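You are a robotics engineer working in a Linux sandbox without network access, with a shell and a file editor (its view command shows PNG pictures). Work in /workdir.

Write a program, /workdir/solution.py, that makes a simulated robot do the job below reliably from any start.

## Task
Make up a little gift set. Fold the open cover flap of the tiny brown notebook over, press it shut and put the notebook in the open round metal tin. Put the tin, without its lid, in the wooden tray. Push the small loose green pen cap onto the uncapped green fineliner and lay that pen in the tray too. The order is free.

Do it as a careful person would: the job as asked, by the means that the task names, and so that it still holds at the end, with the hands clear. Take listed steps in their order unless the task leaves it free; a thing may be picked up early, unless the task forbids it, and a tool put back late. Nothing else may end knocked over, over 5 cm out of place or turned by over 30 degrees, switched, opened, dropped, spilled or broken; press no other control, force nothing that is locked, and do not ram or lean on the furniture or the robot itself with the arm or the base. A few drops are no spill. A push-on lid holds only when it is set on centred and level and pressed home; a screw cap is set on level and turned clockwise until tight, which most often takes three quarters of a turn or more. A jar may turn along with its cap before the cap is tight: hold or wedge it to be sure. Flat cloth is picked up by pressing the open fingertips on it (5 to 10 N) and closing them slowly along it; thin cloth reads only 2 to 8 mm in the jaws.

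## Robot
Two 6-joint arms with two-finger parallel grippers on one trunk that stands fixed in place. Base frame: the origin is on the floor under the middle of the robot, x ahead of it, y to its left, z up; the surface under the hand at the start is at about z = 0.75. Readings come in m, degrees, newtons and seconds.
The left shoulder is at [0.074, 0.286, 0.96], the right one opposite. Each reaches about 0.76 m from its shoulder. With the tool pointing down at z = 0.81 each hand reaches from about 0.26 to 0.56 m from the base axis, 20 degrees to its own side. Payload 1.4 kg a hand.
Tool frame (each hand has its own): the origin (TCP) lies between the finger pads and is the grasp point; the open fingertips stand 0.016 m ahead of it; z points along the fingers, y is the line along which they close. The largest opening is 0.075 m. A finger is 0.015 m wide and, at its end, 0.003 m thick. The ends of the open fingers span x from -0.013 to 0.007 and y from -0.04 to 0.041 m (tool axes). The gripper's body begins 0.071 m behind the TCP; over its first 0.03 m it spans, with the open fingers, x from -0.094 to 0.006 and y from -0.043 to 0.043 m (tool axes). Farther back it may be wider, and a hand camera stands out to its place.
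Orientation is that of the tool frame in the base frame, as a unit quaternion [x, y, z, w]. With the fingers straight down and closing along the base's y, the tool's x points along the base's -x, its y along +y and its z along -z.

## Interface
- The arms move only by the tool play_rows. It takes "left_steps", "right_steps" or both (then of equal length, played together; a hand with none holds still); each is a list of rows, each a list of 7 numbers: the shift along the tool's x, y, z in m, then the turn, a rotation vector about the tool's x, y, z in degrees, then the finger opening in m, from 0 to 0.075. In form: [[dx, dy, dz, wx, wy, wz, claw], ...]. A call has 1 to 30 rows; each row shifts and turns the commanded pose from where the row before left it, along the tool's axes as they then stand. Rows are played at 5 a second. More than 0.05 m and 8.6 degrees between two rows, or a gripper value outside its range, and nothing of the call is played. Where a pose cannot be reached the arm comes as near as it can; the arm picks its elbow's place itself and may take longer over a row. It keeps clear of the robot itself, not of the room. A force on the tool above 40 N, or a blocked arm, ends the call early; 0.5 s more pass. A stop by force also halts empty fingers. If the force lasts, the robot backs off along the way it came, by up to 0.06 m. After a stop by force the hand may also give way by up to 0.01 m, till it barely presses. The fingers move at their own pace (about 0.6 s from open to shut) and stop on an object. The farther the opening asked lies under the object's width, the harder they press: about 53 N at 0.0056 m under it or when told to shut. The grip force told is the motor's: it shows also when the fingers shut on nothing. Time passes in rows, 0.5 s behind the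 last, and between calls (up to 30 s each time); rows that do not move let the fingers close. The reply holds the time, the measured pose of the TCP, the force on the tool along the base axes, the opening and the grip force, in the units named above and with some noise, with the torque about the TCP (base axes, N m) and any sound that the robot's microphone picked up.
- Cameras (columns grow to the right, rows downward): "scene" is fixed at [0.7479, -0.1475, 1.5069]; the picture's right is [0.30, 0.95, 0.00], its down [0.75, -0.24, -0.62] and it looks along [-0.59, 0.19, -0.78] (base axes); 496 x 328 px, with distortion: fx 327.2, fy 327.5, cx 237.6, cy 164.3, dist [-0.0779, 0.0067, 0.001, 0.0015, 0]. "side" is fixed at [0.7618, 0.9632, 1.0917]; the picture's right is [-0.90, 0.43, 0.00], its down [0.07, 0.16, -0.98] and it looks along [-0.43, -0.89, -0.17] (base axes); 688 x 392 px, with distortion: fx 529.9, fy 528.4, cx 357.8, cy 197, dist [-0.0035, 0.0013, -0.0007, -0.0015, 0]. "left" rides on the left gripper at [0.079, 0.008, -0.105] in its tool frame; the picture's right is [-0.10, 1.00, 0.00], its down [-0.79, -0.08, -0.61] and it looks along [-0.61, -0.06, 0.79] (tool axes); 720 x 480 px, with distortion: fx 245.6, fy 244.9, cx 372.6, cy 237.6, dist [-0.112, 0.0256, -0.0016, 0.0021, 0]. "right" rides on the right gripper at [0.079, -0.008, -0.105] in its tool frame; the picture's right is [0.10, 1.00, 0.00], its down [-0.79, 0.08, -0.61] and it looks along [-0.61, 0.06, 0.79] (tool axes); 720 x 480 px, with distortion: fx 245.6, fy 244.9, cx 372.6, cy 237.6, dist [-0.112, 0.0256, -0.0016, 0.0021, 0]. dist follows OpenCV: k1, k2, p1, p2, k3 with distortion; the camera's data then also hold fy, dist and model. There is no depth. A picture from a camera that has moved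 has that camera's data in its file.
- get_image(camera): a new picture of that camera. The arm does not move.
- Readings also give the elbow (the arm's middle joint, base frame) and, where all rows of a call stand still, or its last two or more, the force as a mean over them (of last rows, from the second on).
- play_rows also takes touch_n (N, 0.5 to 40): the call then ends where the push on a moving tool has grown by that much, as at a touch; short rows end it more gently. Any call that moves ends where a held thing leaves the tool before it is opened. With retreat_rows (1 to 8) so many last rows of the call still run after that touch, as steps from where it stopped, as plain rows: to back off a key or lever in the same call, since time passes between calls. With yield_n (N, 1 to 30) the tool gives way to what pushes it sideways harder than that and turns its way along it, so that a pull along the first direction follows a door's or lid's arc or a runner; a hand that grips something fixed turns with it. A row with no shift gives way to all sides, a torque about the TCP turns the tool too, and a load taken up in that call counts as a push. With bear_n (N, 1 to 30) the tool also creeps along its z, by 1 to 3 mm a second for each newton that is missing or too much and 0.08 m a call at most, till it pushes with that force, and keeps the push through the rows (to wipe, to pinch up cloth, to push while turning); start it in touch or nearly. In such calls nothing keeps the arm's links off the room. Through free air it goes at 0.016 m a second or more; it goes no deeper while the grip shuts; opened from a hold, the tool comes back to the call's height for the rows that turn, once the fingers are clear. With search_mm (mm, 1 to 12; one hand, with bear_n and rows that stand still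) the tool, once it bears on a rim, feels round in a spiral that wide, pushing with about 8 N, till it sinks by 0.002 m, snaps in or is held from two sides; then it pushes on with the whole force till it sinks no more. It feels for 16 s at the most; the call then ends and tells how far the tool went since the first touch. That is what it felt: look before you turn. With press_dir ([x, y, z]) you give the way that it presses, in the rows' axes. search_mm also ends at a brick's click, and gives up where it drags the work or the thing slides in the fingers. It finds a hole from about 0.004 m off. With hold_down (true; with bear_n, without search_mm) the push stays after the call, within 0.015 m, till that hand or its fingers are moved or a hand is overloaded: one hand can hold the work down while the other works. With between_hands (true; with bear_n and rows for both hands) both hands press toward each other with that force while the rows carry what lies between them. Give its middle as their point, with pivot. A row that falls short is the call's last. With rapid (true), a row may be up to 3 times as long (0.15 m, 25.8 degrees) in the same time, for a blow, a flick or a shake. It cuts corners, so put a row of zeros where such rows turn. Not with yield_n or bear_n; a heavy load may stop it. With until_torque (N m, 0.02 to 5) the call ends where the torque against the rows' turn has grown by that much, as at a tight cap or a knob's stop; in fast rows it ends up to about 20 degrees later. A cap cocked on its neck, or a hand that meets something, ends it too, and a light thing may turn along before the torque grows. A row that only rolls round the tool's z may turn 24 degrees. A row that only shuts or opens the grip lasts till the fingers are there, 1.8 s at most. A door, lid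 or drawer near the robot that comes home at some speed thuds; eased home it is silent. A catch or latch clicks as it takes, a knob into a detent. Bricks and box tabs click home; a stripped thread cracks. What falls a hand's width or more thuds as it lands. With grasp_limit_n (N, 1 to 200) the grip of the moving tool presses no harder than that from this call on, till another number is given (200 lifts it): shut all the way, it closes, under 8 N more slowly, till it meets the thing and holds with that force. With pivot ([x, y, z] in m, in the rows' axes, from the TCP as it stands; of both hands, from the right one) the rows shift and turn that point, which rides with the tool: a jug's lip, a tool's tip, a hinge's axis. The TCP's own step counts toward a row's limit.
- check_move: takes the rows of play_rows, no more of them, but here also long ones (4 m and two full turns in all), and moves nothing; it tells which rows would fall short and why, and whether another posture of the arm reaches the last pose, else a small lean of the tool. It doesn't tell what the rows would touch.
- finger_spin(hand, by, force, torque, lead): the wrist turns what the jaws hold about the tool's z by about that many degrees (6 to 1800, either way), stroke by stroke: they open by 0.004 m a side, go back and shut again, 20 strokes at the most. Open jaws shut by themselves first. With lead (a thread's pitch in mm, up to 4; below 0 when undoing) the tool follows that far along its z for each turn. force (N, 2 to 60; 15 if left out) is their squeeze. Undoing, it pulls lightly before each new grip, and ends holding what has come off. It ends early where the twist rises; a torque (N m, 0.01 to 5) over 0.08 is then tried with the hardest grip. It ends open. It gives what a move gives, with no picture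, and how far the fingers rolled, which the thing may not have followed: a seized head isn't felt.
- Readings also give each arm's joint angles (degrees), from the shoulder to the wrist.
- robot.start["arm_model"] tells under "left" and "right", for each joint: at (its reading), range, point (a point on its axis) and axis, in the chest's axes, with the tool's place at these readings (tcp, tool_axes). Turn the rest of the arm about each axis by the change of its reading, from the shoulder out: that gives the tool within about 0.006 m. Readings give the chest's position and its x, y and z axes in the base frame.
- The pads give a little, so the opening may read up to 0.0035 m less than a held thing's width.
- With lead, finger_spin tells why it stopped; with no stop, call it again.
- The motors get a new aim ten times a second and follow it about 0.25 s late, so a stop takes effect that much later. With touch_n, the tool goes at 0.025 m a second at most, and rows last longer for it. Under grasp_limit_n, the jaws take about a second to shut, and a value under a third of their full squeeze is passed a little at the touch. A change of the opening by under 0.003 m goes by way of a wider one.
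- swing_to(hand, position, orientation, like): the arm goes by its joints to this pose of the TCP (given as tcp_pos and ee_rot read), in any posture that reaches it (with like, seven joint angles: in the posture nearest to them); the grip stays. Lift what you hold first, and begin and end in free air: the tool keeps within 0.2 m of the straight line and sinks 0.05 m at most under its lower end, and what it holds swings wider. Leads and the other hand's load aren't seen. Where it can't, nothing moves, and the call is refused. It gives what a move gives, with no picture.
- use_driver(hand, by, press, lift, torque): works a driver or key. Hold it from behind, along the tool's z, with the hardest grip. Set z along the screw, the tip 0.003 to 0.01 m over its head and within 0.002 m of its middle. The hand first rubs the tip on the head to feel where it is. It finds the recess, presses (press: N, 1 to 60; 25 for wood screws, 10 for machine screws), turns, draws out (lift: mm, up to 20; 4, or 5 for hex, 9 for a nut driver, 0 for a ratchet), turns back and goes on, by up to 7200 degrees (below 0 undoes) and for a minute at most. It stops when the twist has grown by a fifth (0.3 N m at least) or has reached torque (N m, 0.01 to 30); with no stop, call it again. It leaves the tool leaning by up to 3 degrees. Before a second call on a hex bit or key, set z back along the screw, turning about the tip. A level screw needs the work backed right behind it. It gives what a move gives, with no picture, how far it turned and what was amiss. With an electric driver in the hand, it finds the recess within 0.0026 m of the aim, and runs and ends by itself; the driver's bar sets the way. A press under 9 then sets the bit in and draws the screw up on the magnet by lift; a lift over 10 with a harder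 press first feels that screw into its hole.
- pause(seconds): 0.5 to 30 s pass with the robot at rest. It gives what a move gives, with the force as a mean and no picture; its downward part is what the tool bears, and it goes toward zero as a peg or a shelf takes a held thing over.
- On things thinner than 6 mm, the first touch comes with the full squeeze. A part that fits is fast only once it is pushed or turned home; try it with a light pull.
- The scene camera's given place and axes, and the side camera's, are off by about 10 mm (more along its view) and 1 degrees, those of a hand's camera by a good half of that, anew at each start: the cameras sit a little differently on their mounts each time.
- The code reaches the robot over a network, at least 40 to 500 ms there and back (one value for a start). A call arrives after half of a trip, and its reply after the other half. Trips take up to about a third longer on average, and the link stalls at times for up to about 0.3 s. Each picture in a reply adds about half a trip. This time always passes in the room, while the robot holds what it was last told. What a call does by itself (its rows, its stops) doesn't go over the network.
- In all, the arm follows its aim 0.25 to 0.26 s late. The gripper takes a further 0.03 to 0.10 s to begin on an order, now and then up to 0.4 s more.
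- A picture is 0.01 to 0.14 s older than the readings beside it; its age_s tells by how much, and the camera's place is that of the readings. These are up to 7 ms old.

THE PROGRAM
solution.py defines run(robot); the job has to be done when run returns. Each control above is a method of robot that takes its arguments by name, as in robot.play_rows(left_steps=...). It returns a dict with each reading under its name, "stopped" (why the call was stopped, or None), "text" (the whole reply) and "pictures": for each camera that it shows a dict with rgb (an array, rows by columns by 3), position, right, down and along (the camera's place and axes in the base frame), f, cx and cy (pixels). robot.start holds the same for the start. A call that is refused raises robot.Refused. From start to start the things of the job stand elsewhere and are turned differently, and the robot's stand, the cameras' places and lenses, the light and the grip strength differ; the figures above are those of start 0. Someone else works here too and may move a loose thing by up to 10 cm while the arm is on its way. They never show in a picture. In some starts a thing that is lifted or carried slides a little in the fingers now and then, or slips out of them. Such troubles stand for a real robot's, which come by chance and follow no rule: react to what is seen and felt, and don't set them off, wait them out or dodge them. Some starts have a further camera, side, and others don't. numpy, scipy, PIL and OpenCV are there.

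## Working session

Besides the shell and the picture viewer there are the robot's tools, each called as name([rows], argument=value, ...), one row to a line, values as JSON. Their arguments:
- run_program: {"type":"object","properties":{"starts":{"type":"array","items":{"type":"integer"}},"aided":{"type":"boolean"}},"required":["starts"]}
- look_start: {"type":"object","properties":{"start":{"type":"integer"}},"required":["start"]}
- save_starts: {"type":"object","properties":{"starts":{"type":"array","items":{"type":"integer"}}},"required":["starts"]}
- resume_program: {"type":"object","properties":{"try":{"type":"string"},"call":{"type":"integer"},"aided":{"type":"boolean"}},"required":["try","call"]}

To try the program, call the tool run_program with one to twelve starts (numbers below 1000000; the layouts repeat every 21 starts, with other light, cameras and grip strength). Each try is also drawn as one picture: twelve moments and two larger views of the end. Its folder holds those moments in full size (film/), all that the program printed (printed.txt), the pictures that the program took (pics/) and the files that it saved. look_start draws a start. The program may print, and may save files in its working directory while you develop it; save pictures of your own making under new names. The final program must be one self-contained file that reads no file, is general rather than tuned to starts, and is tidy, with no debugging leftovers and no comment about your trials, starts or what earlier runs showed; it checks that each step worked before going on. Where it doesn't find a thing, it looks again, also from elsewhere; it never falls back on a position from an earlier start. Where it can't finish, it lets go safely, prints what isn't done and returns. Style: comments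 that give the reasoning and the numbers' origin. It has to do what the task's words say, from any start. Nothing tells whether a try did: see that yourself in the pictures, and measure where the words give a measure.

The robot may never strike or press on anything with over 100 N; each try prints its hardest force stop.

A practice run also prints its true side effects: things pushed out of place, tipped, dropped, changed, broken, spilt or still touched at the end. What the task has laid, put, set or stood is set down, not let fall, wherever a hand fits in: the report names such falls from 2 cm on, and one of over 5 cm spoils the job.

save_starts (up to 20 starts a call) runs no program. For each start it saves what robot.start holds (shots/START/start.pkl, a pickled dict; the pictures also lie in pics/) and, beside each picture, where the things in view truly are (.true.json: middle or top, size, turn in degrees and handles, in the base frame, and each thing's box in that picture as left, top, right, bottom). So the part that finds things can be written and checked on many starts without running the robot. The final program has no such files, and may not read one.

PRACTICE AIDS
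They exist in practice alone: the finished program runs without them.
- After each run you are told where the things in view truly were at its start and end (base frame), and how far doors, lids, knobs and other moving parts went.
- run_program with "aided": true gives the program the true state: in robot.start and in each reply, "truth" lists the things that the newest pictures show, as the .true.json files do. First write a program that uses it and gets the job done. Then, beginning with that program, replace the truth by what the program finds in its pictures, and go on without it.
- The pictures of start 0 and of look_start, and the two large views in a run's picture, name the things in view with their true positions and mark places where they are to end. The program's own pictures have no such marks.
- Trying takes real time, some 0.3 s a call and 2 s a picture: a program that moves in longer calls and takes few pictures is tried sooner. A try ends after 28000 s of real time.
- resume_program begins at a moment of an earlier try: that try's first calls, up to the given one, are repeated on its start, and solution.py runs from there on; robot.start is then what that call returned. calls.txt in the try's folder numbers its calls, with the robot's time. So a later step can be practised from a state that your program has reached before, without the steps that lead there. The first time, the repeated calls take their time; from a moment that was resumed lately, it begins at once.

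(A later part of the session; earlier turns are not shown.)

```bash
cd /workdir; mkdir -p tools v; cat > tools/summ.py <<'E'
import pickle,json,glob,sys,numpy as np
for s in sys.argv[1:]:
    d=pickle.load(open(f'shots/{s}/start.pkl','rb'))
    th={}
    for f in glob.glob(f'shots/{s}/pics/*.true.json'):
        for t in json.load(open(f))['things']:
            th[(t['name'],tuple(t['centre']))]=t
    print('==',s,list(d['pictures']),d['left_tcp_pos'],d['right_tcp_pos'],d['chest position'], d['pictures']['scene']['position'], d['pictures']['scene']['f'],d['pictures']['scene']['rgb'].shape, d['pictures']['left']['f'],d['pictures']['left']['rgb'].shape)
    for (n,c),t in sorted(th.items()):
        if 'sketchbook leaf' in n or 'charm' in n: continue
        print('  ',n,c,{k:v for k,v in t.items() if k in('size','yaw','now','foot_top_z','axis')})
E
python3 tools/summ.py $(seq 0 19); python3 -c "
import cv2,scipy,numpy,PIL;print(cv2.__version__,scipy.__version__,numpy.__version__)"; python3 -c "import torch"; python3 -c "import sklearn"; python3 -c "import matplotlib"; which gcc g++
```

```text
== 0 ['scene', 'right', 'left', 'side'] [0.2706, 0.0428, 0.9691] [0.3173, -0.2342, 0.9683] [0.0001, -0.0001, 0.9601] [ 0.7479 -0.1475  1.5069] 327.2 (328, 496, 3) 245.6 (480, 720, 3)
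   eighth tiny notebook leaf (0.32, -0.134, 0.756) {'axis': [1.0, 0.0, 0.0], 'now': 0.0}
   fineliner pen (0.219, 0.08, 0.755) {'size': [0.009, 0.009, 0.141], 'yaw': -90.0, 'foot_top_z': [0.75, 0.759]}
   fineliner pen (0.534, -0.297, 0.755) {'size': [0.009, 0.009, 0.145], 'yaw': 45.0, 'foot_top_z': [0.75, 0.76]}
   pen cap (0.291, 0.141, 0.756) {'size': [0.011, 0.011, 0.037], 'yaw': -45.0, 'foot_top_z': [0.748, 0.764]}
   pen cap (0.525, -0.256, 0.756) {'size': [0.011, 0.011, 0.037], 'yaw': -123.0, 'foot_top_z': [0.75, 0.761]}
   pen cap (0.528, -0.275, 0.756) {'size': [0.01, 0.012, 0.037], 'yaw': -134.0, 'foot_top_z': [0.75, 0.762]}
   pen cap (0.533, -0.316, 0.756) {'size': [0.01, 0.012, 0.037], 'yaw': -150.0, 'foot_top_z': [0.75, 0.762]}
   round tin (0.214, -0.083, 0.764) {'size': [0.078, 0.078, 0.027], 'yaw': -163.0, 'foot_top_z': [0.75, 0.777]}
   tiny notebook (0.32, -0.134, 0.753) {'size': [0.038, 0.053, 0.005], 'yaw': -90.0, 'foot_top_z': [0.75, 0.755]}
   tiny notebook cover (0.32, -0.163, 0.764) {'axis': [1.0, 0.0, 0.0], 'now': 131.4}
   tiny sketchbook (0.505, -0.386, 0.753) {'size': [0.038, 0.053, 0.006], 'yaw': -89.0, 'foot_top_z': [0.75, 0.756]}
   wooden display tray (0.486, 0.073, 0.759) {'size': [0.2, 0.11, 0.018], 'yaw': 86.0, 'foot_top_z': [0.75, 0.768]}
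== 1 ['scene', 'right', 'left', 'side'] [0.2608, 0.0749, 0.9978] [0.2951, -0.1527, 0.9681] [-0.0002, -0.0, 0.9599] [ 8.1960e-01 -1.3000e-03  1.4994e+00] 324.6 (328, 496, 3) 245.6 (480, 720, 3)
   eighth tiny notebook leaf (0.37, -0.134, 0.756) {'axis': [1.0, 0.0, 0.0], 'now': 0.0}
   fineliner pen (0.269, 0.08, 0.755) {'size': [0.009, 0.009, 0.141], 'yaw': -90.0, 'foot_top_z': [0.75, 0.759]}
   fineliner pen (0.584, -0.297, 0.755) {'size': [0.009, 0.009, 0.145], 'yaw': 45.0, 'foot_top_z': [0.75, 0.76]}
   fineliner pen (0.622, -0.287, 0.755) {'size': [0.009, 0.009, 0.142], 'yaw': -123.0, 'foot_top_z': [0.75, 0.76]}
   pen cap (0.341, 0.141, 0.756) {'size': [0.011, 0.011, 0.037], 'yaw': -45.0, 'foot_top_z': [0.748, 0.764]}
   pen cap (0.575, -0.256, 0.756) {'size': [0.011, 0.011, 0.037], 'yaw': -123.0, 'foot_top_z': [0.75, 0.761]}
   pen cap (0.578, -0.275, 0.756) {'size': [0.01, 0.012, 0.037], 'yaw': -134.0, 'foot_top_z': [0.75, 0.762]}
   pen cap (0.583, -0.316, 0.756) {'size': [0.01, 0.012, 0.037], 'yaw': -150.0, 'foot_top_z': [0.75, 0.762]}
   round tin (0.293, -0.035, 0.764) {'size': [0.078, 0.078, 0.027], 'yaw': -34.0, 'foot_top_z': [0.75, 0.777]}
   tiny notebook (0.37, -0.134, 0.753) {'size': [0.038, 0.053, 0.005], 'yaw': -90.0, 'foot_top_z': [0.75, 0.755]}
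   tiny notebook cover (0.37, -0.163, 0.764) {'axis': [1.0, 0.0, 0.0], 'now': 131.4}
   tiny sketchbook (0.555, -0.386, 0.753) {'size': [0.038, 0.053, 0.006], 'yaw': -89.0, 'foot_top_z': [0.75, 0.756]}
   wooden display tray (0.534, 0.061, 0.759) {'size': [0.2, 0.11, 0.018], 'yaw': -87.0, 'foot_top_z': [0.75, 0.768]}
== 2 ['scene', 'right', 'left', 'side'] [0.2728, 0.0179, 0.9696] [0.2693, -0.2866, 0.9677] [0.0, 0.0001, 0.9601] [ 0.8232 -0.4626  1.35  ] 380.2 (328, 496, 3) 245.6 (480, 720, 3)
   art brush (0.63, 0.05, 0.755) {'size': [0.225, 0.009, 0.01], 'yaw': -90.0, 'foot_top_z': [0.75, 0.76]}
   eighth tiny notebook leaf (0.37, -0.234, 0.756) {'axis': [1.0, 0.0, 0.0], 'now': 0.0}
   fineliner pen (0.269, -0.02, 0.755) {'size': [0.009, 0.009, 0.141], 'yaw': -90.0, 'foot_top_z': [0.75, 0.759]}
   fineliner pen (0.584, -0.397, 0.755) {'size': [0.009, 0.009, 0.145], 'yaw': 45.0, 'foot_top_z': [0.75, 0.76]}
   pen cap (0.341, 0.041, 0.756) {'size': [0.011, 0.011, 0.037], 'yaw': -45.0, 'foot_top_z': [0.748, 0.764]}
   pen cap (0.575, -0.356, 0.756) {'size': [0.011, 0.011, 0.037], 'yaw': -123.0, 'foot_top_z': [0.75, 0.761]}
   pen cap (0.578, -0.375, 0.756) {'size': [0.01, 0.012, 0.037], 'yaw': -134.0, 'foot_top_z': [0.75, 0.762]}
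   pen cap (0.583, -0.416, 0.756) {'size': [0.01, 0.012, 0.037], 'yaw': -150.0, 'foot_top_z': [0.75, 0.762]}
   round tin (0.334, -0.103, 0.764) {'size': [0.078, 0.078, 0.027], 'yaw': -141.0, 'foot_top_z': [0.75, 0.777]}
   tiny notebook (0.37, -0.234, 0.753) {'size': [0.038, 0.053, 0.005], 'yaw': -90.0, 'foot_top_z': [0.75, 0.755]}
   tiny notebook cover (0.37, -0.263, 0.764) {'axis': [1.0, 0.0, 0.0], 'now': 131.4}
   tiny sketchbook (0.555, -0.486, 0.753) {'size': [0.038, 0.053, 0.006], 'yaw': -89.0, 'foot_top_z': [0.75, 0.756]}
   wooden display tray (0.504, -0.04, 0.759) {'size': [0.2, 0.11, 0.018], 'yaw': -88.0, 'foot_top_z': [0.75, 0.768]}
== 3 ['scene', 'right', 'left', 'side'] [0.3449, 0.1906, 0.9691] [0.3087, -0.1246, 0.9688] [-0.0, 0.0, 0.96] [0.7976 0.3176 1.4262] 392.4 (328, 496, 3) 245.6 (480, 720, 3)
   art brush (0.63, 0.2, 0.755) {'size': [0.225, 0.009, 0.01], 'yaw': -90.0, 'foot_top_z': [0.75, 0.76]}
   eighth tiny notebook leaf (0.37, -0.084, 0.756) {'axis': [1.0, 0.0, 0.0], 'now': 0.0}
   fineliner pen (0.269, 0.13, 0.755) {'size': [0.009, 0.009, 0.141], 'yaw': -90.0, 'foot_top_z': [0.75, 0.759]}
   fineliner pen (0.584, -0.247, 0.755) {'size': [0.009, 0.009, 0.145], 'yaw': 45.0, 'foot_top_z': [0.75, 0.76]}
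   pen cap (0.341, 0.191, 0.756) {'size': [0.011, 0.011, 0.037], 'yaw': -45.0, 'foot_top_z': [0.748, 0.764]}
   pen cap (0.575, -0.206, 0.756) {'size': [0.011, 0.011, 0.037], 'yaw': -123.0, 'foot_top_z': [0.75, 0.761]}
   pen cap (0.578, -0.225, 0.756) {'size': [0.01, 0.012, 0.037], 'yaw': -134.0, 'foot_top_z': [0.75, 0.762]}
   pen cap (0.583, -0.266, 0.756) {'size': [0.01, 0.012, 0.037], 'yaw': -150.0, 'foot_top_z': [0.75, 0.762]}
   round tin (0.263, 0.035, 0.764) {'size': [0.078, 0.078, 0.027], 'yaw': 101.0, 'foot_top_z': [0.75, 0.777]}
   tiny notebook (0.37, -0.084, 0.753) {'size': [0.038, 0.053, 0.005], 'yaw': -90.0, 'foot_top_z': [0.75, 0.755]}
   tiny notebook cover (0.37, -0.113, 0.764) {'axis': [1.0, 0.0, 0.0], 'now': 131.4}
   tiny sketchbook (0.555, -0.336, 0.753) {'size': [0.038, 0.053, 0.006], 'yaw': -89.0, 'foot_top_z': [0.75, 0.756]}
   wooden display tray (0.515, 0.129, 0.759) {'size': [0.2, 0.11, 0.018], 'yaw': 91.0, 'foot_top_z': [0.75, 0.768]}
== 4 ['scene', 'right', 'left', 'side'] [0.3177, 0.105, 0.9683] [0.3262, -0.2225, 0.9688] [0.0001, -0.0002, 0.96] [0.7557 0.3041 1.4612] 367.0 (328, 496, 3) 245.6 (480, 720, 3)
   eighth tiny notebook leaf (0.37, -0.134, 0.756) {'axis': [1.0, 0.0, 0.0], 'now': 0.0}
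   fineliner pen (0.269, 0.08, 0.755) {'size': [0.009, 0.009, 0.141], 'yaw': -90.0, 'foot_top_z': [0.75, 0.759]}
   fineliner pen (0.584, -0.297, 0.755) {'size': [0.009, 0.009, 0.145], 'yaw': 45.0, 'foot_top_z': [0.75, 0.76]}
   pen cap (0.341, 0.141, 0.756) {'size': [0.011, 0.011, 0.037], 'yaw': -45.0, 'foot_top_z': [0.748, 0.764]}
   pen cap (0.575, -0.256, 0.756) {'size': [0.011, 0.011, 0.037], 'yaw': -123.0, 'foot_top_z': [0.75, 0.761]}
   pen cap (0.578, -0.275, 0.756) {'size': [0.01, 0.012, 0.037], 'yaw': -134.0, 'foot_top_z': [0.75, 0.762]}
   pen cap (0.583, -0.316, 0.756) {'size': [0.01, 0.012, 0.037], 'yaw': -150.0, 'foot_top_z': [0.75, 0.762]}
   round tin (0.253, -0.094, 0.764) {'size': [0.078, 0.078, 0.027], 'yaw': 134.0, 'foot_top_z': [0.75, 0.777]}
   tiny notebook (0.37, -0.134, 0.753) {'size': [0.038, 0.053, 0.005], 'yaw': -90.0, 'foot_top_z': [0.75, 0.755]}
   tiny notebook cover (0.37, -0.163, 0.764) {'axis': [1.0, 0.0, 0.0], 'now': 131.4}
   tiny sketchbook (0.555, -0.386, 0.753) {'size': [0.038, 0.053, 0.006], 'yaw': -89.0, 'foot_top_z': [0.75, 0.756]}
   wooden display tray (0.521, 0.119, 0.759) {'size': [0.2, 0.11, 0.018], 'yaw': -86.0, 'foot_top_z': [0.75, 0.768]}
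== 5 ['scene', 'right', 'left', 'side'] [0.3151, 0.1133, 0.9685] [0.2468, -0.4814, 0.9662] [-0.0001, -0.0001, 0.9601] [ 0.8144 -0.6744  1.4367] 420.7 (328, 496, 3) 245.6 (480, 720, 3)
   art brush (0.68, 0.15, 0.755) {'size': [0.225, 0.009, 0.01], 'yaw': -90.0, 'foot_top_z': [0.75, 0.76]}
   cobalt gel pen (0.629, -0.457, 0.757) {'size': [0.013, 0.013, 0.132], 'yaw': 151.0, 'foot_top_z': [0.75, 0.764]}
   drawing card (0.565, -0.7, 0.75) {'size': [0.09, 0.064, 0.0], 'yaw': -86.0, 'foot_top_z': [0.75, 0.75]}
   eighth tiny notebook leaf (0.42, -0.134, 0.756) {'axis': [1.0, 0.0, 0.0], 'now': 0.0}
   fineliner pen (0.319, 0.08, 0.755) {'size': [0.009, 0.009, 0.141], 'yaw': -90.0, 'foot_top_z': [0.75, 0.759]}
   gel pen (0.632, -0.495, 0.757) {'size': [0.013, 0.014, 0.132], 'yaw': 138.0, 'foot_top_z': [0.75, 0.764]}
   pen cap (0.391, 0.141, 0.756) {'size': [0.011, 0.011, 0.037], 'yaw': -45.0, 'foot_top_z': [0.748, 0.764]}
   round tin (0.387, -0.011, 0.764) {'size': [0.078, 0.078, 0.027], 'yaw': -135.0, 'foot_top_z': [0.75, 0.777]}
   tiny notebook (0.42, -0.134, 0.753) {'size': [0.038, 0.053, 0.005], 'yaw': -90.0, 'foot_top_z': [0.75, 0.755]}
   tiny notebook cover (0.42, -0.163, 0.764) {'axis': [1.0, 0.0, 0.0], 'now': 131.4}
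   tiny sketchbook (0.605, -0.386, 0.753) {'size': [0.038, 0.053, 0.006], 'yaw': -89.0, 'foot_top_z': [0.75, 0.756]}
   tiny sketchbook cover (0.605, -0.415, 0.766) {'axis': [1.0, 0.02, 0.0], 'now': 126.2}
   wooden display tray (0.559, -0.02, 0.759) {'size': [0.2, 0.11, 0.018], 'yaw': 80.0, 'foot_top_z': [0.75, 0.768]}
== 6 ['scene', 'right', 'left', 'side'] [0.3186, 0.0973, 0.9698] [0.2254, -0.4985, 0.9662] [-0.0001, -0.0, 0.9601] [ 0.5895 -0.7883  1.3582] 420.7 (328, 496, 3) 245.6 (480, 720, 3)
   eighth tiny notebook leaf (0.47, -0.184, 0.756) {'axis': [1.0, 0.0, 0.0], 'now': 0.0}
   fineliner pen (0.369, 0.03, 0.755) {'size': [0.009, 0.009, 0.141], 'yaw': -90.0, 'foot_top_z': [0.75, 0.759]}
   pen cap (0.441, 0.091, 0.756) {'size': [0.011, 0.011, 0.037], 'yaw': -45.0, 'foot_top_z': [0.748, 0.764]}
   round tin (0.357, -0.063, 0.764) {'size': [0.078, 0.078, 0.027], 'yaw': 80.0, 'foot_top_z': [0.75, 0.777]}
   tiny notebook (0.47, -0.184, 0.753) {'size': [0.038, 0.053, 0.005], 'yaw': -90.0, 'foot_top_z': [0.75, 0.755]}
   tiny notebook cover (0.47, -0.213, 0.764) {'axis': [1.0, 0.0, 0.0], 'now': 131.4}
   wooden display tray (0.517, -0.023, 0.759) {'size': [0.2, 0.11, 0.018], 'yaw': -90.0, 'foot_top_z': [0.75, 0.768]}
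== 7 ['scene', 'right', 'left', 'side'] [0.3124, 0.114, 0.9705] [0.3187, -0.0991, 0.9689] [-0.0, 0.0001, 0.96] [0.6941 0.4023 1.5137] 365.1 (328, 496, 3) 245.6 (480, 720, 3)
   art brush (0.68, 0.2, 0.755) {'size': [0.225, 0.009, 0.01], 'yaw': -90.0, 'foot_top_z': [0.75, 0.76]}
   eighth tiny notebook leaf (0.42, -0.084, 0.756) {'axis': [1.0, 0.0, 0.0], 'now': 0.0}
   fineliner pen (0.319, 0.13, 0.755) {'size': [0.009, 0.009, 0.141], 'yaw': -90.0, 'foot_top_z': [0.75, 0.759]}
   fineliner pen (0.634, -0.247, 0.755) {'size': [0.009, 0.009, 0.145], 'yaw': 45.0, 'foot_top_z': [0.75, 0.76]}
   pen cap (0.391, 0.191, 0.756) {'size': [0.011, 0.011, 0.037], 'yaw': -45.0, 'foot_top_z': [0.748, 0.764]}
   pen cap (0.625, -0.206, 0.756) {'size': [0.011, 0.011, 0.037], 'yaw': -123.0, 'foot_top_z': [0.75, 0.761]}
   pen cap (0.628, -0.225, 0.756) {'size': [0.01, 0.012, 0.037], 'yaw': -134.0, 'foot_top_z': [0.75, 0.762]}
   pen cap (0.633, -0.266, 0.756) {'size': [0.01, 0.012, 0.037], 'yaw': -150.0, 'foot_top_z': [0.75, 0.762]}
   round tin (0.549, -0.014, 0.764) {'size': [0.078, 0.078, 0.027], 'yaw': -150.0, 'foot_top_z': [0.75, 0.777]}
   tiny notebook (0.42, -0.084, 0.753) {'size': [0.038, 0.053, 0.005], 'yaw': -90.0, 'foot_top_z': [0.75, 0.755]}
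   tiny notebook cover (0.42, -0.113, 0.764) {'axis': [1.0, 0.0, 0.0], 'now': 131.4}
   tiny sketchbook (0.605, -0.336, 0.753) {'size': [0.038, 0.053, 0.006], 'yaw': -89.0, 'foot_top_z': [0.75, 0.756]}
   wooden display tray (0.561, 0.164, 0.759) {'size': [0.2, 0.11, 0.018], 'yaw': -85.0, 'foot_top_z': [0.75, 0.768]}
== 8 ['scene', 'right', 'left', 'side'] [0.3347, 0.2115, 0.9681] [0.3144, -0.1079, 0.9687] [-0.0002, 0.0, 0.96] [0.7424 0.4424 1.4699] 377.3 (328, 496, 3) 245.6 (480, 720, 3)
   art brush (0.63, 0.25, 0.755) {'size': [0.225, 0.009, 0.01], 'yaw': -90.0, 'foot_top_z': [0.75, 0.76]}
   eighth tiny notebook leaf (0.37, -0.034, 0.756) {'axis': [1.0, 0.0, 0.0], 'now': 0.0}
   fineliner pen (0.269, 0.18, 0.755) {'size': [0.009, 0.009, 0.141], 'yaw': -90.0, 'foot_top_z': [0.75, 0.759]}
   fineliner pen (0.584, -0.197, 0.755) {'size': [0.009, 0.009, 0.145], 'yaw': 45.0, 'foot_top_z': [0.75, 0.76]}
   pen cap (0.341, 0.241, 0.756) {'size': [0.011, 0.011, 0.037], 'yaw': -45.0, 'foot_top_z': [0.748, 0.764]}
   pen cap (0.575, -0.156, 0.756) {'size': [0.011, 0.011, 0.037], 'yaw': -123.0, 'foot_top_z': [0.75, 0.761]}
   pen cap (0.578, -0.175, 0.756) {'size': [0.01, 0.012, 0.037], 'yaw': -134.0, 'foot_top_z': [0.75, 0.762]}
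   pen cap (0.583, -0.216, 0.756) {'size': [0.01, 0.012, 0.037], 'yaw': -150.0, 'foot_top_z': [0.75, 0.762]}
   round tin (0.464, -0.005, 0.764) {'size': [0.078, 0.078, 0.027], 'yaw': 114.0, 'foot_top_z': [0.75, 0.777]}
   tiny notebook (0.37, -0.034, 0.753) {'size': [0.038, 0.053, 0.005], 'yaw': -90.0, 'foot_top_z': [0.75, 0.755]}
   tiny notebook cover (0.37, -0.063, 0.764) {'axis': [1.0, 0.0, 0.0], 'now': 131.4}
   tiny sketchbook (0.555, -0.286, 0.753) {'size': [0.038, 0.053, 0.006], 'yaw': -89.0, 'foot_top_z': [0.75, 0.756]}
   wooden display tray (0.522, 0.211, 0.759) {'size': [0.2, 0.11, 0.018], 'yaw': 81.0, 'foot_top_z': [0.75, 0.768]}
== 9 ['scene', 'right', 'left', 'side'] [0.2715, 0.0268, 0.9962] [0.3061, -0.249, 0.9682] [-0.0001, -0.0, 0.9601] [0.8269 0.3568 1.2926] 374.9 (328, 496, 3) 245.6 (480, 720, 3)
   eighth tiny notebook leaf (0.42, -0.184, 0.756) {'axis': [1.0, 0.0, 0.0], 'now': 0.0}
   fineliner pen (0.319, 0.03, 0.755) {'size': [0.009, 0.009, 0.141], 'yaw': -90.0, 'foot_top_z': [0.75, 0.759]}
   fineliner pen (0.634, -0.347, 0.755) {'size': [0.009, 0.009, 0.145], 'yaw': 45.0, 'foot_top_z': [0.75, 0.76]}
   pen cap (0.391, 0.091, 0.756) {'size': [0.011, 0.011, 0.037], 'yaw': -45.0, 'foot_top_z': [0.748, 0.764]}
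   pen cap (0.625, -0.306, 0.756) {'size': [0.011, 0.011, 0.037], 'yaw': -123.0, 'foot_top_z': [0.75, 0.761]}
   pen cap (0.628, -0.325, 0.756) {'size': [0.01, 0.012, 0.037], 'yaw': -134.0, 'foot_top_z': [0.75, 0.762]}
   pen cap (0.633, -0.366, 0.756) {'size': [0.01, 0.012, 0.037], 'yaw': -150.0, 'foot_top_z': [0.75, 0.762]}
   round tin (0.323, -0.122, 0.764) {'size': [0.078, 0.078, 0.027], 'yaw': -133.0, 'foot_top_z': [0.75, 0.777]}
   tiny notebook (0.42, -0.184, 0.753) {'size': [0.038, 0.053, 0.005], 'yaw': -90.0, 'foot_top_z': [0.75, 0.755]}
   tiny notebook cover (0.42, -0.213, 0.764) {'axis': [1.0, 0.0, 0.0], 'now': 131.4}
   tiny sketchbook (0.605, -0.436, 0.753) {'size': [0.038, 0.053, 0.006], 'yaw': -89.0, 'foot_top_z': [0.75, 0.756]}
   tiny sketchbook cover (0.605, -0.465, 0.766) {'axis': [1.0, 0.02, 0.0], 'now': 126.2}
< truncated lines 132-133 >
...2, 0.0016, 0.9699] [0.3272, -0.3004, 1.0169] [-0.0, -0.0002, 0.9599] [0.7832 0.3711 1.3381] 420.7 (328, 496, 3) 245.6 (480, 720, 3)
   eighth tiny notebook leaf (0.32, -0.184, 0.756) {'axis': [1.0, 0.0, 0.0], 'now': 0.0}
   fineliner pen (0.219, 0.03, 0.755) {'size': [0.009, 0.009, 0.141], 'yaw': -90.0, 'foot_top_z': [0.75, 0.759]}
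   fineliner pen (0.534, -0.347, 0.755) {'size': [0.009, 0.009, 0.145], 'yaw': 45.0, 'foot_top_z': [0.75, 0.76]}
   pen cap (0.291, 0.091, 0.756) {'size': [0.011, 0.011, 0.037], 'yaw': -45.0, 'foot_top_z': [0.748, 0.764]}
   pen cap (0.525, -0.306, 0.756) {'size': [0.011, 0.011, 0.037], 'yaw': -123.0, 'foot_top_z': [0.75, 0.761]}
   pen cap (0.528, -0.325, 0.756) {'size': [0.01, 0.012, 0.037], 'yaw': -134.0, 'foot_top_z': [0.75, 0.762]}
   pen cap (0.533, -0.366, 0.756) {'size': [0.01, 0.012, 0.037], 'yaw': -150.0, 'foot_top_z': [0.75, 0.762]}
   round tin (0.411, -0.172, 0.764) {'size': [0.078, 0.078, 0.027], 'yaw': -23.0, 'foot_top_z': [0.75, 0.777]}
   tiny notebook (0.32, -0.184, 0.753) {'size': [0.038, 0.053, 0.005], 'yaw': -90.0, 'foot_top_z': [0.75, 0.755]}
   tiny notebook cover (0.32, -0.213, 0.764) {'axis': [1.0, 0.0, 0.0], 'now': 131.4}
   tiny sketchbook (0.505, -0.436, 0.753) {'size': [0.038, 0.053, 0.006], 'yaw': -89.0, 'foot_top_z': [0.75, 0.756]}
   wooden display tray (0.427, 0.029, 0.759) {'size': [0.2, 0.11, 0.018], 'yaw': -105.0, 'foot_top_z': [0.75, 0.768]}
== 11 ['scene', 'right', 'left', 'side'] [0.2621, 0.0805, 1.0133] [0.2508, -0.4775, 0.9664] [0.0002, -0.0001, 0.9601] [ 0.9818 -0.8738  1.6634] 420.7 (328, 496, 3) 245.6 (480, 720, 3)
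   eighth tiny notebook leaf (0.52, -0.134, 0.756) {'axis': [1.0, 0.0, 0.0], 'now': 0.0}
   fineliner pen (0.419, 0.08, 0.755) {'size': [0.009, 0.009, 0.141], 'yaw': -90.0, 'foot_top_z': [0.75, 0.759]}
   pen cap (0.491, 0.141, 0.756) {'size': [0.011, 0.011, 0.037], 'yaw': -45.0, 'foot_top_z': [0.748, 0.764]}
   round tin (0.416, -0.046, 0.764) {'size': [0.078, 0.078, 0.027], 'yaw': -53.0, 'foot_top_z': [0.75, 0.777]}
   tiny notebook (0.52, -0.134, 0.753) {'size': [0.038, 0.053, 0.005], 'yaw': -90.0, 'foot_top_z': [0.75, 0.755]}
   tiny notebook cover (0.52, -0.163, 0.764) {'axis': [1.0, 0.0, 0.0], 'now': 131.4}
   wooden display tray (0.618, 0.114, 0.759) {'size': [0.2, 0.11, 0.018], 'yaw': -112.0, 'foot_top_z': [0.75, 0.768]}
== 12 ['scene', 'right', 'left', 'side'] [0.2723, 0.0314, 0.9691] [0.2789, -0.279, 0.9991] [0.0001, 0.0001, 0.9598] [0.5513 0.5456 1.3196] 415.7 (328, 496, 3) 245.6 (480, 720, 3)
   art brush (0.63, 0.05, 0.755) {'size': [0.225, 0.009, 0.01], 'yaw': -90.0, 'foot_top_z': [0.75, 0.76]}
   eighth tiny notebook leaf (0.37, -0.234, 0.756) {'axis': [1.0, 0.0, 0.0], 'now': 0.0}
   fineliner pen (0.269, -0.02, 0.755) {'size': [0.009, 0.009, 0.141], 'yaw': -90.0, 'foot_top_z': [0.75, 0.759]}
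   fineliner pen (0.584, -0.397, 0.755) {'size': [0.009, 0.009, 0.145], 'yaw': 45.0, 'foot_top_z': [0.75, 0.76]}
   pen cap (0.341, 0.041, 0.756) {'size': [0.011, 0.011, 0.037], 'yaw': -45.0, 'foot_top_z': [0.748, 0.764]}
   pen cap (0.575, -0.356, 0.756) {'size': [0.011, 0.011, 0.037], 'yaw': -123.0, 'foot_top_z': [0.75, 0.761]}
   pen cap (0.578, -0.375, 0.756) {'size': [0.01, 0.012, 0.037], 'yaw': -134.0, 'foot_top_z': [0.75, 0.762]}
   pen cap (0.583, -0.416, 0.756) {'size': [0.01, 0.012, 0.037], 'yaw': -150.0, 'foot_top_z': [0.75, 0.762]}
   round tin (0.261, -0.086, 0.764) {'size': [0.078, 0.078, 0.027], 'yaw': -1.0, 'foot_top_z': [0.75, 0.777]}
   tiny notebook (0.37, -0.234, 0.753) {'size': [0.038, 0.053, 0.005], 'yaw': -90.0, 'foot_top_z': [0.75, 0.755]}
   tiny notebook cover (0.37, -0.263, 0.764) {'axis': [1.0, 0.0, 0.0], 'now': 131.4}
   tiny sketchbook (0.555, -0.486, 0.753) {'size': [0.038, 0.053, 0.006], 'yaw': -89.0, 'foot_top_z': [0.75, 0.756]}
   wooden display tray (0.54, -0.003, 0.759) {'size': [0.2, 0.11, 0.018], 'yaw': -96.0, 'foot_top_z': [0.75, 0.768]}
== 13 ['scene', 'right', 'left', 'side'] [0.2647, 0.0627, 0.9676] [0.2951, -0.1548, 1.0021] [0.0001, 0.0, 0.96] [0.8664 0.3215 1.8046] 420.7 (328, 496, 3) 245.6 (480, 720, 3)
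   art brush (0.58, 0.15, 0.755) {'size': [0.225, 0.009, 0.01], 'yaw': -90.0, 'foot_top_z': [0.75, 0.76]}
   eighth tiny notebook leaf (0.32, -0.134, 0.756) {'axis': [1.0, 0.0, 0.0], 'now': 0.0}
   fineliner pen (0.219, 0.08, 0.755) {'size': [0.009, 0.009, 0.141], 'yaw': -90.0, 'foot_top_z': [0.75, 0.759]}
   fineliner pen (0.534, -0.297, 0.755) {'size': [0.009, 0.009, 0.145], 'yaw': 45.0, 'foot_top_z': [0.75, 0.76]}
   pen cap (0.291, 0.141, 0.756) {'size': [0.011, 0.011, 0.037], 'yaw': -45.0, 'foot_top_z': [0.748, 0.764]}
   pen cap (0.525, -0.256, 0.756) {'size': [0.011, 0.011, 0.037], 'yaw': -123.0, 'foot_top_z': [0.75, 0.761]}
   pen cap (0.528, -0.275, 0.756) {'size': [0.01, 0.012, 0.037], 'yaw': -134.0, 'foot_top_z': [0.75, 0.762]}
   pen cap (0.533, -0.316, 0.756) {'size': [0.01, 0.012, 0.037], 'yaw': -150.0, 'foot_top_z': [0.75, 0.762]}
   round tin (0.266, -0.045, 0.764) {'size': [0.078, 0.078, 0.027], 'yaw': -142.0, 'foot_top_z': [0.75, 0.777]}
   tiny notebook (0.32, -0.134, 0.753) {'size': [0.038, 0.053, 0.005], 'yaw': -90.0, 'foot_top_z': [0.75, 0.755]}
   tiny notebook cover (0.32, -0.163, 0.764) {'axis': [1.0, 0.0, 0.0], 'now': 131.4}
   wooden display tray (0.492, 0.07, 0.759) {'size': [0.2, 0.11, 0.018], 'yaw': -91.0, 'foot_top_z': [0.75, 0.768]}
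== 14 ['scene', 'right', 'left', 'side'] [0.3347, 0.2558, 1.0181] [0.32, -0.098, 0.969] [0.0, 0.0002, 0.96] [0.9044 0.2509 1.3847] 363.2 (328, 496, 3) 245.6 (480, 720, 3)
   eighth tiny notebook leaf (0.37, -0.034, 0.756) {'axis': [1.0, 0.0, 0.0], 'now': 0.0}
   fineliner pen (0.269, 0.18, 0.755) {'size': [0.009, 0.009, 0.141], 'yaw': -90.0, 'foot_top_z': [0.75, 0.759]}
   fineliner pen (0.584, -0.197, 0.755) {'size': [0.009, 0.009, 0.145], 'yaw': 45.0, 'foot_top_z': [0.75, 0.76]}
   pen cap (0.341, 0.241, 0.756) {'size': [0.011, 0.011, 0.037], 'yaw': -45.0, 'foot_top_z': [0.748, 0.764]}
   pen cap (0.575, -0.156, 0.756) {'size': [0.011, 0.011, 0.037], 'yaw': -123.0, 'foot_top_z': [0.75, 0.761]}
   pen cap (0.578, -0.175, 0.756) {'size': [0.01, 0.012, 0.037], 'yaw': -134.0, 'foot_top_z': [0.75, 0.762]}
   pen cap (0.583, -0.216, 0.756) {'size': [0.01, 0.012, 0.037], 'yaw': -150.0, 'foot_top_z': [0.75, 0.762]}
   round tin (0.315, 0.091, 0.764) {'size': [0.078, 0.078, 0.027], 'yaw': -81.0, 'foot_top_z': [0.75, 0.777]}
   tiny notebook (0.37, -0.034, 0.753) {'size': [0.038, 0.053, 0.005], 'yaw': -90.0, 'foot_top_z': [0.75, 0.755]}
   tiny notebook cover (0.37, -0.063, 0.764) {'axis': [1.0, 0.0, 0.0], 'now': 131.4}
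   tiny sketchbook (0.555, -0.286, 0.753) {'size': [0.038, 0.053, 0.006], 'yaw': -89.0, 'foot_top_z': [0.75, 0.756]}
   tiny sketchbook cover (0.555, -0.315, 0.766) {'axis': [1.0, 0.02, 0.0], 'now': 126.2}
   wooden display tray (0.535, 0.096, 0.759) {'size': [0.2, 0.11, 0.018], 'yaw': -93.0, 'foot_top_z': [0.75, 0.768]}
== 15 ['scene', 'right', 'left', 'side'] [0.3083, 0.1259, 0.9689] [0.3384, -0.2025, 0.9685] [0.0, 0.0001, 0.9598] [0.5717 0.4379 1.5059] 390.0 (328, 496, 3) 245.6 (480, 720, 3)
   eighth tiny notebook leaf (0.47, -0.134, 0.756) {'axis': [1.0, 0.0, 0.0], 'now': 0.0}
   fineliner pen (0.369, 0.08, 0.755) {'size': [0.009, 0.009, 0.141], 'yaw': -90.0, 'foot_top_z': [0.75, 0.759]}
   fineliner pen (0.684, -0.297, 0.755) {'size': [0.009, 0.009, 0.145], 'yaw': 45.0, 'foot_top_z': [0.75, 0.76]}
   pen cap (0.441, 0.141, 0.756) {'size': [0.011, 0.011, 0.037], 'yaw': -45.0, 'foot_top_z': [0.748, 0.764]}
   pen cap (0.675, -0.256, 0.756) {'size': [0.011, 0.011, 0.037], 'yaw': -123.0, 'foot_top_z': [0.75, 0.761]}
   pen cap (0.678, -0.275, 0.756) {'size': [0.01, 0.012, 0.037], 'yaw': -134.0, 'foot_top_z': [0.75, 0.762]}
   pen cap (0.683, -0.316, 0.756) {'size': [0.01, 0.012, 0.037], 'yaw': -150.0, 'foot_top_z': [0.75, 0.762]}
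   round tin (0.449, -0.015, 0.764) {'size': [0.078, 0.078, 0.027], 'yaw': 68.0, 'foot_top_z': [0.75, 0.777]}
   tiny notebook (0.47, -0.134, 0.753) {'size': [0.038, 0.053, 0.005], 'yaw': -90.0, 'foot_top_z': [0.75, 0.755]}
   tiny notebook cover (0.47, -0.163, 0.764) {'axis': [1.0, 0.0, 0.0], 'now': 131.4}
   tiny sketchbook (0.655, -0.386, 0.753) {'size': [0.038, 0.053, 0.006], 'yaw': -89.0, 'foot_top_z': [0.75, 0.756]}
   tiny sketchbook cover (0.655, -0.415, 0.766) {'axis': [1.0, 0.02, 0.0], 'now': 126.2}
   wooden display tray (0.6, 0.105, 0.759) {'size': [0.2, 0.11, 0.018], 'yaw': -85.0, 'foot_top_z': [0.75, 0.768]}
== 16 ['scene', 'right', 'left', 'side'] [0.3162, 0.1016, 0.9692] [0.3238, -0.2249, 1.0046] [-0.0, -0.0002, 0.9602] [ 0.8038 -0.4656  1.3922] 365.3 (328, 496, 3) 245.6 (480, 720, 3)
   eighth tiny notebook leaf (0.42, -0.134, 0.756) {'axis': [1.0, 0.0, 0.0], 'now': 0.0}
   fineliner pen (0.319, 0.08, 0.755) {'size': [0.009, 0.009, 0.141], 'yaw': -90.0, 'foot_top_z': [0.75, 0.759]}
   fineliner pen (0.634, -0.297, 0.755) {'size': [0.009, 0.009, 0.145], 'yaw': 45.0, 'foot_top_z': [0.75, 0.76]}
   pen cap (0.391, 0.141, 0.756) {'size': [0.011, 0.011, 0.037], 'yaw': -45.0, 'foot_top_z': [0.748, 0.764]}
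   pen cap (0.625, -0.256, 0.756) {'size': [0.011, 0.011, 0.037], 'yaw': -123.0, 'foot_top_z': [0.75, 0.761]}
   pen cap (0.628, -0.275, 0.756) {'size': [0.01, 0.012, 0.037], 'yaw': -134.0, 'foot_top_z': [0.75, 0.762]}
   pen cap (0.633, -0.316, 0.756) {'size': [0.01, 0.012, 0.037], 'yaw': -150.0, 'foot_top_z': [0.75, 0.762]}
   round tin (0.382, -0.037, 0.764) {'size': [0.078, 0.078, 0.027], 'yaw': -112.0, 'foot_top_z': [0.75, 0.777]}
   tiny notebook (0.42, -0.134, 0.753) {'size': [0.038, 0.053, 0.005], 'yaw': -90.0, 'foot_top_z': [0.75, 0.755]}
   tiny notebook cover (0.42, -0.163, 0.764) {'axis': [1.0, 0.0, 0.0], 'now': 131.4}
   wooden display tray (0.555, 0.015, 0.759) {'size': [0.2, 0.11, 0.018], 'yaw': -113.0, 'foot_top_z': [0.75, 0.768]}
== 17 ['scene', 'right', 'left', 'side'] [0.3157, 0.1057, 0.9692] [0.281, -0.1765, 1.0205] [0.0001, 0.0001, 0.9601] [0.8742 0.1342 1.3963] 350.8 (328, 496, 3) 245.6 (480, 720, 3)
   art brush (0.63, 0.15, 0.755) {'size': [0.225, 0.009, 0.01], 'yaw': -90.0, 'foot_top_z': [0.75, 0.76]}
   eighth tiny notebook leaf (0.37, -0.134, 0.756) {'axis': [1.0, 0.0, 0.0], 'now': 0.0}
   fineliner pen (0.269, 0.08, 0.755) {'size': [0.009, 0.009, 0.141], 'yaw': -90.0, 'foot_top_z': [0.75, 0.759]}
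   fineliner pen (0.584, -0.297, 0.755) {'size': [0.009, 0.009, 0.145], 'yaw': 45.0, 'foot_top_z': [0.75, 0.76]}
   paint dish (0.665, 0.0, 0.757) {'size': [0.052, 0.051, 0.014], 'yaw': -90.0, 'foot_top_z': [0.75, 0.764]}
   paint dish (0.677, 0.062, 0.757) {'size': [0.052, 0.051, 0.014], 'yaw': -90.0, 'foot_top_z': [0.75, 0.764]}
   paint dish (0.689, 0.124, 0.757) {'size': [0.052, 0.051, 0.014], 'yaw': -90.0, 'foot_top_z': [0.75, 0.764]}
   pen cap (0.341, 0.141, 0.756) {'size': [0.011, 0.011, 0.037], 'yaw': -45.0, 'foot_top_z': [0.748, 0.764]}
   pen cap (0.575, -0.256, 0.756) {'size': [0.011, 0.011, 0.037], 'yaw': -123.0, 'foot_top_z': [0.75, 0.761]}
   pen cap (0.578, -0.275, 0.756) {'size': [0.01, 0.012, 0.037], 'yaw': -134.0, 'foot_top_z': [0.75, 0.762]}
   pen cap (0.583, -0.316, 0.756) {'size': [0.01, 0.012, 0.037], 'yaw': -150.0, 'foot_top_z': [0.75, 0.762]}
   round tin (0.339, -0.042, 0.764) {'size': [0.078, 0.078, 0.027], 'yaw': -46.0, 'foot_top_z': [0.75, 0.777]}
   tiny notebook (0.37, -0.134, 0.753) {'size': [0.038, 0.053, 0.005], 'yaw': -90.0, 'foot_top_z': [0.75, 0.755]}
   tiny notebook cover (0.37, -0.163, 0.764) {'axis': [1.0, 0.0, 0.0], 'now': 131.4}
   wooden display tray (0.51, 0.129, 0.759) {'size': [0.2, 0.11, 0.018], 'yaw': 87.0, 'foot_top_z': [0.75, 0.768]}
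== 18 ['scene', 'right', 'left', 'side'] [0.2644, 0.0622, 0.969] [0.3026, -0.1391, 0.9688] [-0.0, -0.0, 0.96] [0.8587 0.4493 1.288 ] 420.7 (328, 496, 3) 245.6 (480, 720, 3)
   eighth tiny notebook leaf (0.42, -0.134, 0.756) {'axis': [1.0, 0.0, 0.0], 'now': 0.0}
   fineliner pen (0.319, 0.08, 0.755) {'size': [0.009, 0.009, 0.141], 'yaw': -90.0, 'foot_top_z': [0.75, 0.759]}
   fineliner pen (0.634, -0.297, 0.755) {'size': [0.009, 0.009, 0.145], 'yaw': 45.0, 'foot_top_z': [0.75, 0.76]}
   pen cap (0.391, 0.141, 0.756) {'size': [0.011, 0.011, 0.037], 'yaw': -45.0, 'foot_top_z': [0.748, 0.764]}
   pen cap (0.625, -0.256, 0.756) {'size': [0.011, 0.011, 0.037], 'yaw': -123.0, 'foot_top_z': [0.75, 0.761]}
   pen cap (0.628, -0.275, 0.756) {'size': [0.01, 0.012, 0.037], 'yaw': -134.0, 'foot_top_z': [0.75, 0.762]}
   pen cap (0.633, -0.316, 0.756) {'size': [0.01, 0.012, 0.037], 'yaw': -150.0, 'foot_top_z': [0.75, 0.762]}
   round tin (0.362, -0.014, 0.764) {'size': [0.078, 0.078, 0.027], 'yaw': -108.0, 'foot_top_z': [0.75, 0.777]}
   tiny notebook (0.42, -0.134, 0.753) {'size': [0.038, 0.053, 0.005], 'yaw': -90.0, 'foot_top_z': [0.75, 0.755]}
   tiny notebook cover (0.42, -0.163, 0.764) {'axis': [1.0, 0.0, 0.0], 'now': 131.4}
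   tiny sketchbook (0.605, -0.386, 0.753) {'size': [0.038, 0.053, 0.006], 'yaw': -89.0, 'foot_top_z': [0.75, 0.756]}
   wooden display tray (0.581, 0.02, 0.759) {'size': [0.2, 0.11, 0.018], 'yaw': -89.0, 'foot_top_z': [0.75, 0.768]}
== 19 ['scene', 'right', 'left', 'side'] [0.3187, 0.1034, 0.9686] [0.329, -0.2169, 0.9683] [-0.0, 0.0, 0.9601] [ 0.8213 -0.4846  1.2858] 415.9 (328, 496, 3) 245.6 (480, 720, 3)
   eighth tiny notebook leaf (0.42, -0.134, 0.756) {'axis': [1.0, 0.0, 0.0], 'now': 0.0}
   fineliner pen (0.319, 0.08, 0.755) {'size': [0.009, 0.009, 0.141], 'yaw': -90.0, 'foot_top_z': [0.75, 0.759]}
   fineliner pen (0.634, -0.297, 0.755) {'size': [0.009, 0.009, 0.145], 'yaw': 45.0, 'foot_top_z': [0.75, 0.76]}
   pen cap (0.391, 0.141, 0.756) {'size': [0.011, 0.011, 0.037], 'yaw': -45.0, 'foot_top_z': [0.748, 0.764]}
   pen cap (0.625, -0.256, 0.756) {'size': [0.011, 0.011, 0.037], 'yaw': -123.0, 'foot_top_z': [0.75, 0.761]}
   pen cap (0.628, -0.275, 0.756) {'size': [0.01, 0.012, 0.037], 'yaw': -134.0, 'foot_top_z': [0.75, 0.762]}
   pen cap (0.633, -0.316, 0.756) {'size': [0.01, 0.012, 0.037], 'yaw': -150.0, 'foot_top_z': [0.75, 0.762]}
   round tin (0.361, -0.023, 0.764) {'size': [0.078, 0.078, 0.027], 'yaw': 171.0, 'foot_top_z': [0.75, 0.777]}
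   tiny notebook (0.42, -0.134, 0.753) {'size': [0.038, 0.053, 0.005], 'yaw': -90.0, 'foot_top_z': [0.75, 0.755]}
   tiny notebook cover (0.42, -0.163, 0.764) {'axis': [1.0, 0.0, 0.0], 'now': 131.4}
   tiny sketchbook (0.605, -0.386, 0.753) {'size': [0.038, 0.053, 0.006], 'yaw': -89.0, 'foot_top_z': [0.75, 0.756]}
   wooden display tray (0.563, 0.083, 0.759) {'size': [0.2, 0.11, 0.018], 'yaw': -99.0, 'foot_top_z': [0.75, 0.768]}
4.12.0 1.16.1 2.3.5Traceback (most recent call last):
  File "<string>", line 1, in <module>
    import torch
ModuleNotFoundError: No module named 'torch'
Traceback (most recent call last):
  File "<string>", line 1, in <module>
    import sklearn
ModuleNotFoundError: No module named 'sklearn'
Traceback (most recent call last):
  File "<string>", line 1, in <module>
    import matplotlib
ModuleNotFoundError: No module named 'matplotlib'
which: no gcc in (/usr/local/sbin:/usr/local/bin:/usr/sbin:/usr/bin:/sbin:/bin)
which: no g++ in (/usr/local/sbin:/usr/local/bin:/usr/sbin:/usr/bin:/sbin:/bin)
```

save_starts(starts=[20])

```text
shots/20: start.pkl, pics/000_scene.true.json, pics/000_right.true.json, pics/000_left.true.json, pics/000_side.true.json
```

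```bash
cd /workdir; cat > tools/mont.py <<'E'
import cv2,numpy as np,sys
def mont(ims,cols,out,w=None):
    h0,w0=ims[0].shape[:2]
    if w: h0=int(h0*w/w0); w0=w
    ims=[cv2.resize(i,(w0,h0),interpolation=cv2.INTER_AREA if i.shape[1]>w0 else cv2.INTER_CUBIC) for i in ims]
    while len(ims)%cols: ims.append(np.zeros_like(ims[0]))
    cv2.imwrite(out,np.vstack([np.hstack(ims[i:i+cols]) for i in range(0,len(ims),cols)]))
def lab(im,t):
    im=im.copy(); cv2.putText(im,str(t),(4,16),0,0.55,(0,255,255),1); return im
E
python3 - <<'E'
import sys; sys.path.insert(0,'tools')
from mont import *
mont([lab(cv2.imread(f'shots/{s}/pics/000_scene.png'),s) for s in range(0,20)],4,'v/a.png',w=440)
mont([cv2.imread('shots/0/pics/000_left.png')[0:300,150:500],cv2.imread('shots/0/pics/000_right.png')[0:300,370:720]],2,'v/b.png',w=900)
E
python3 tools/summ.py 20 9| grep -E "==|tin |tray|notebook \("
```

```text
== 20 ['scene', 'right', 'left', 'side'] [0.3217, 0.0864, 0.9699] [0.3097, -0.1214, 0.9684] [-0.0002, -0.0002, 0.9601] [0.8939 0.1847 1.4633] 362.0 (328, 496, 3) 245.6 (480, 720, 3)
   round tin (0.458, -0.01, 0.764) {'size': [0.078, 0.078, 0.027], 'yaw': 94.0, 'foot_top_z': [0.75, 0.777]}
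   tiny notebook (0.42, -0.134, 0.753) {'size': [0.038, 0.053, 0.005], 'yaw': -90.0, 'foot_top_z': [0.75, 0.755]}
   wooden display tray (0.539, 0.137, 0.759) {'size': [0.2, 0.11, 0.018], 'yaw': 155.0, 'foot_top_z': [0.75, 0.768]}
== 9 ['scene', 'right', 'left', 'side'] [0.2715, 0.0268, 0.9962] [0.3061, -0.249, 0.9682] [-0.0001, -0.0, 0.9601] [0.8269 0.3568 1.2926] 374.9 (328, 496, 3) 245.6 (480, 720, 3)
   round tin (0.323, -0.122, 0.764) {'size': [0.078, 0.078, 0.027], 'yaw': -133.0, 'foot_top_z': [0.75, 0.777]}
   tiny notebook (0.42, -0.184, 0.753) {'size': [0.038, 0.053, 0.005], 'yaw': -90.0, 'foot_top_z': [0.75, 0.755]}
   wooden display tray (0.511, 0.078, 0.759) {'size': [0.2, 0.11, 0.018], 'yaw': 90.0, 'foot_top_z': [0.75, 0.768]}
```

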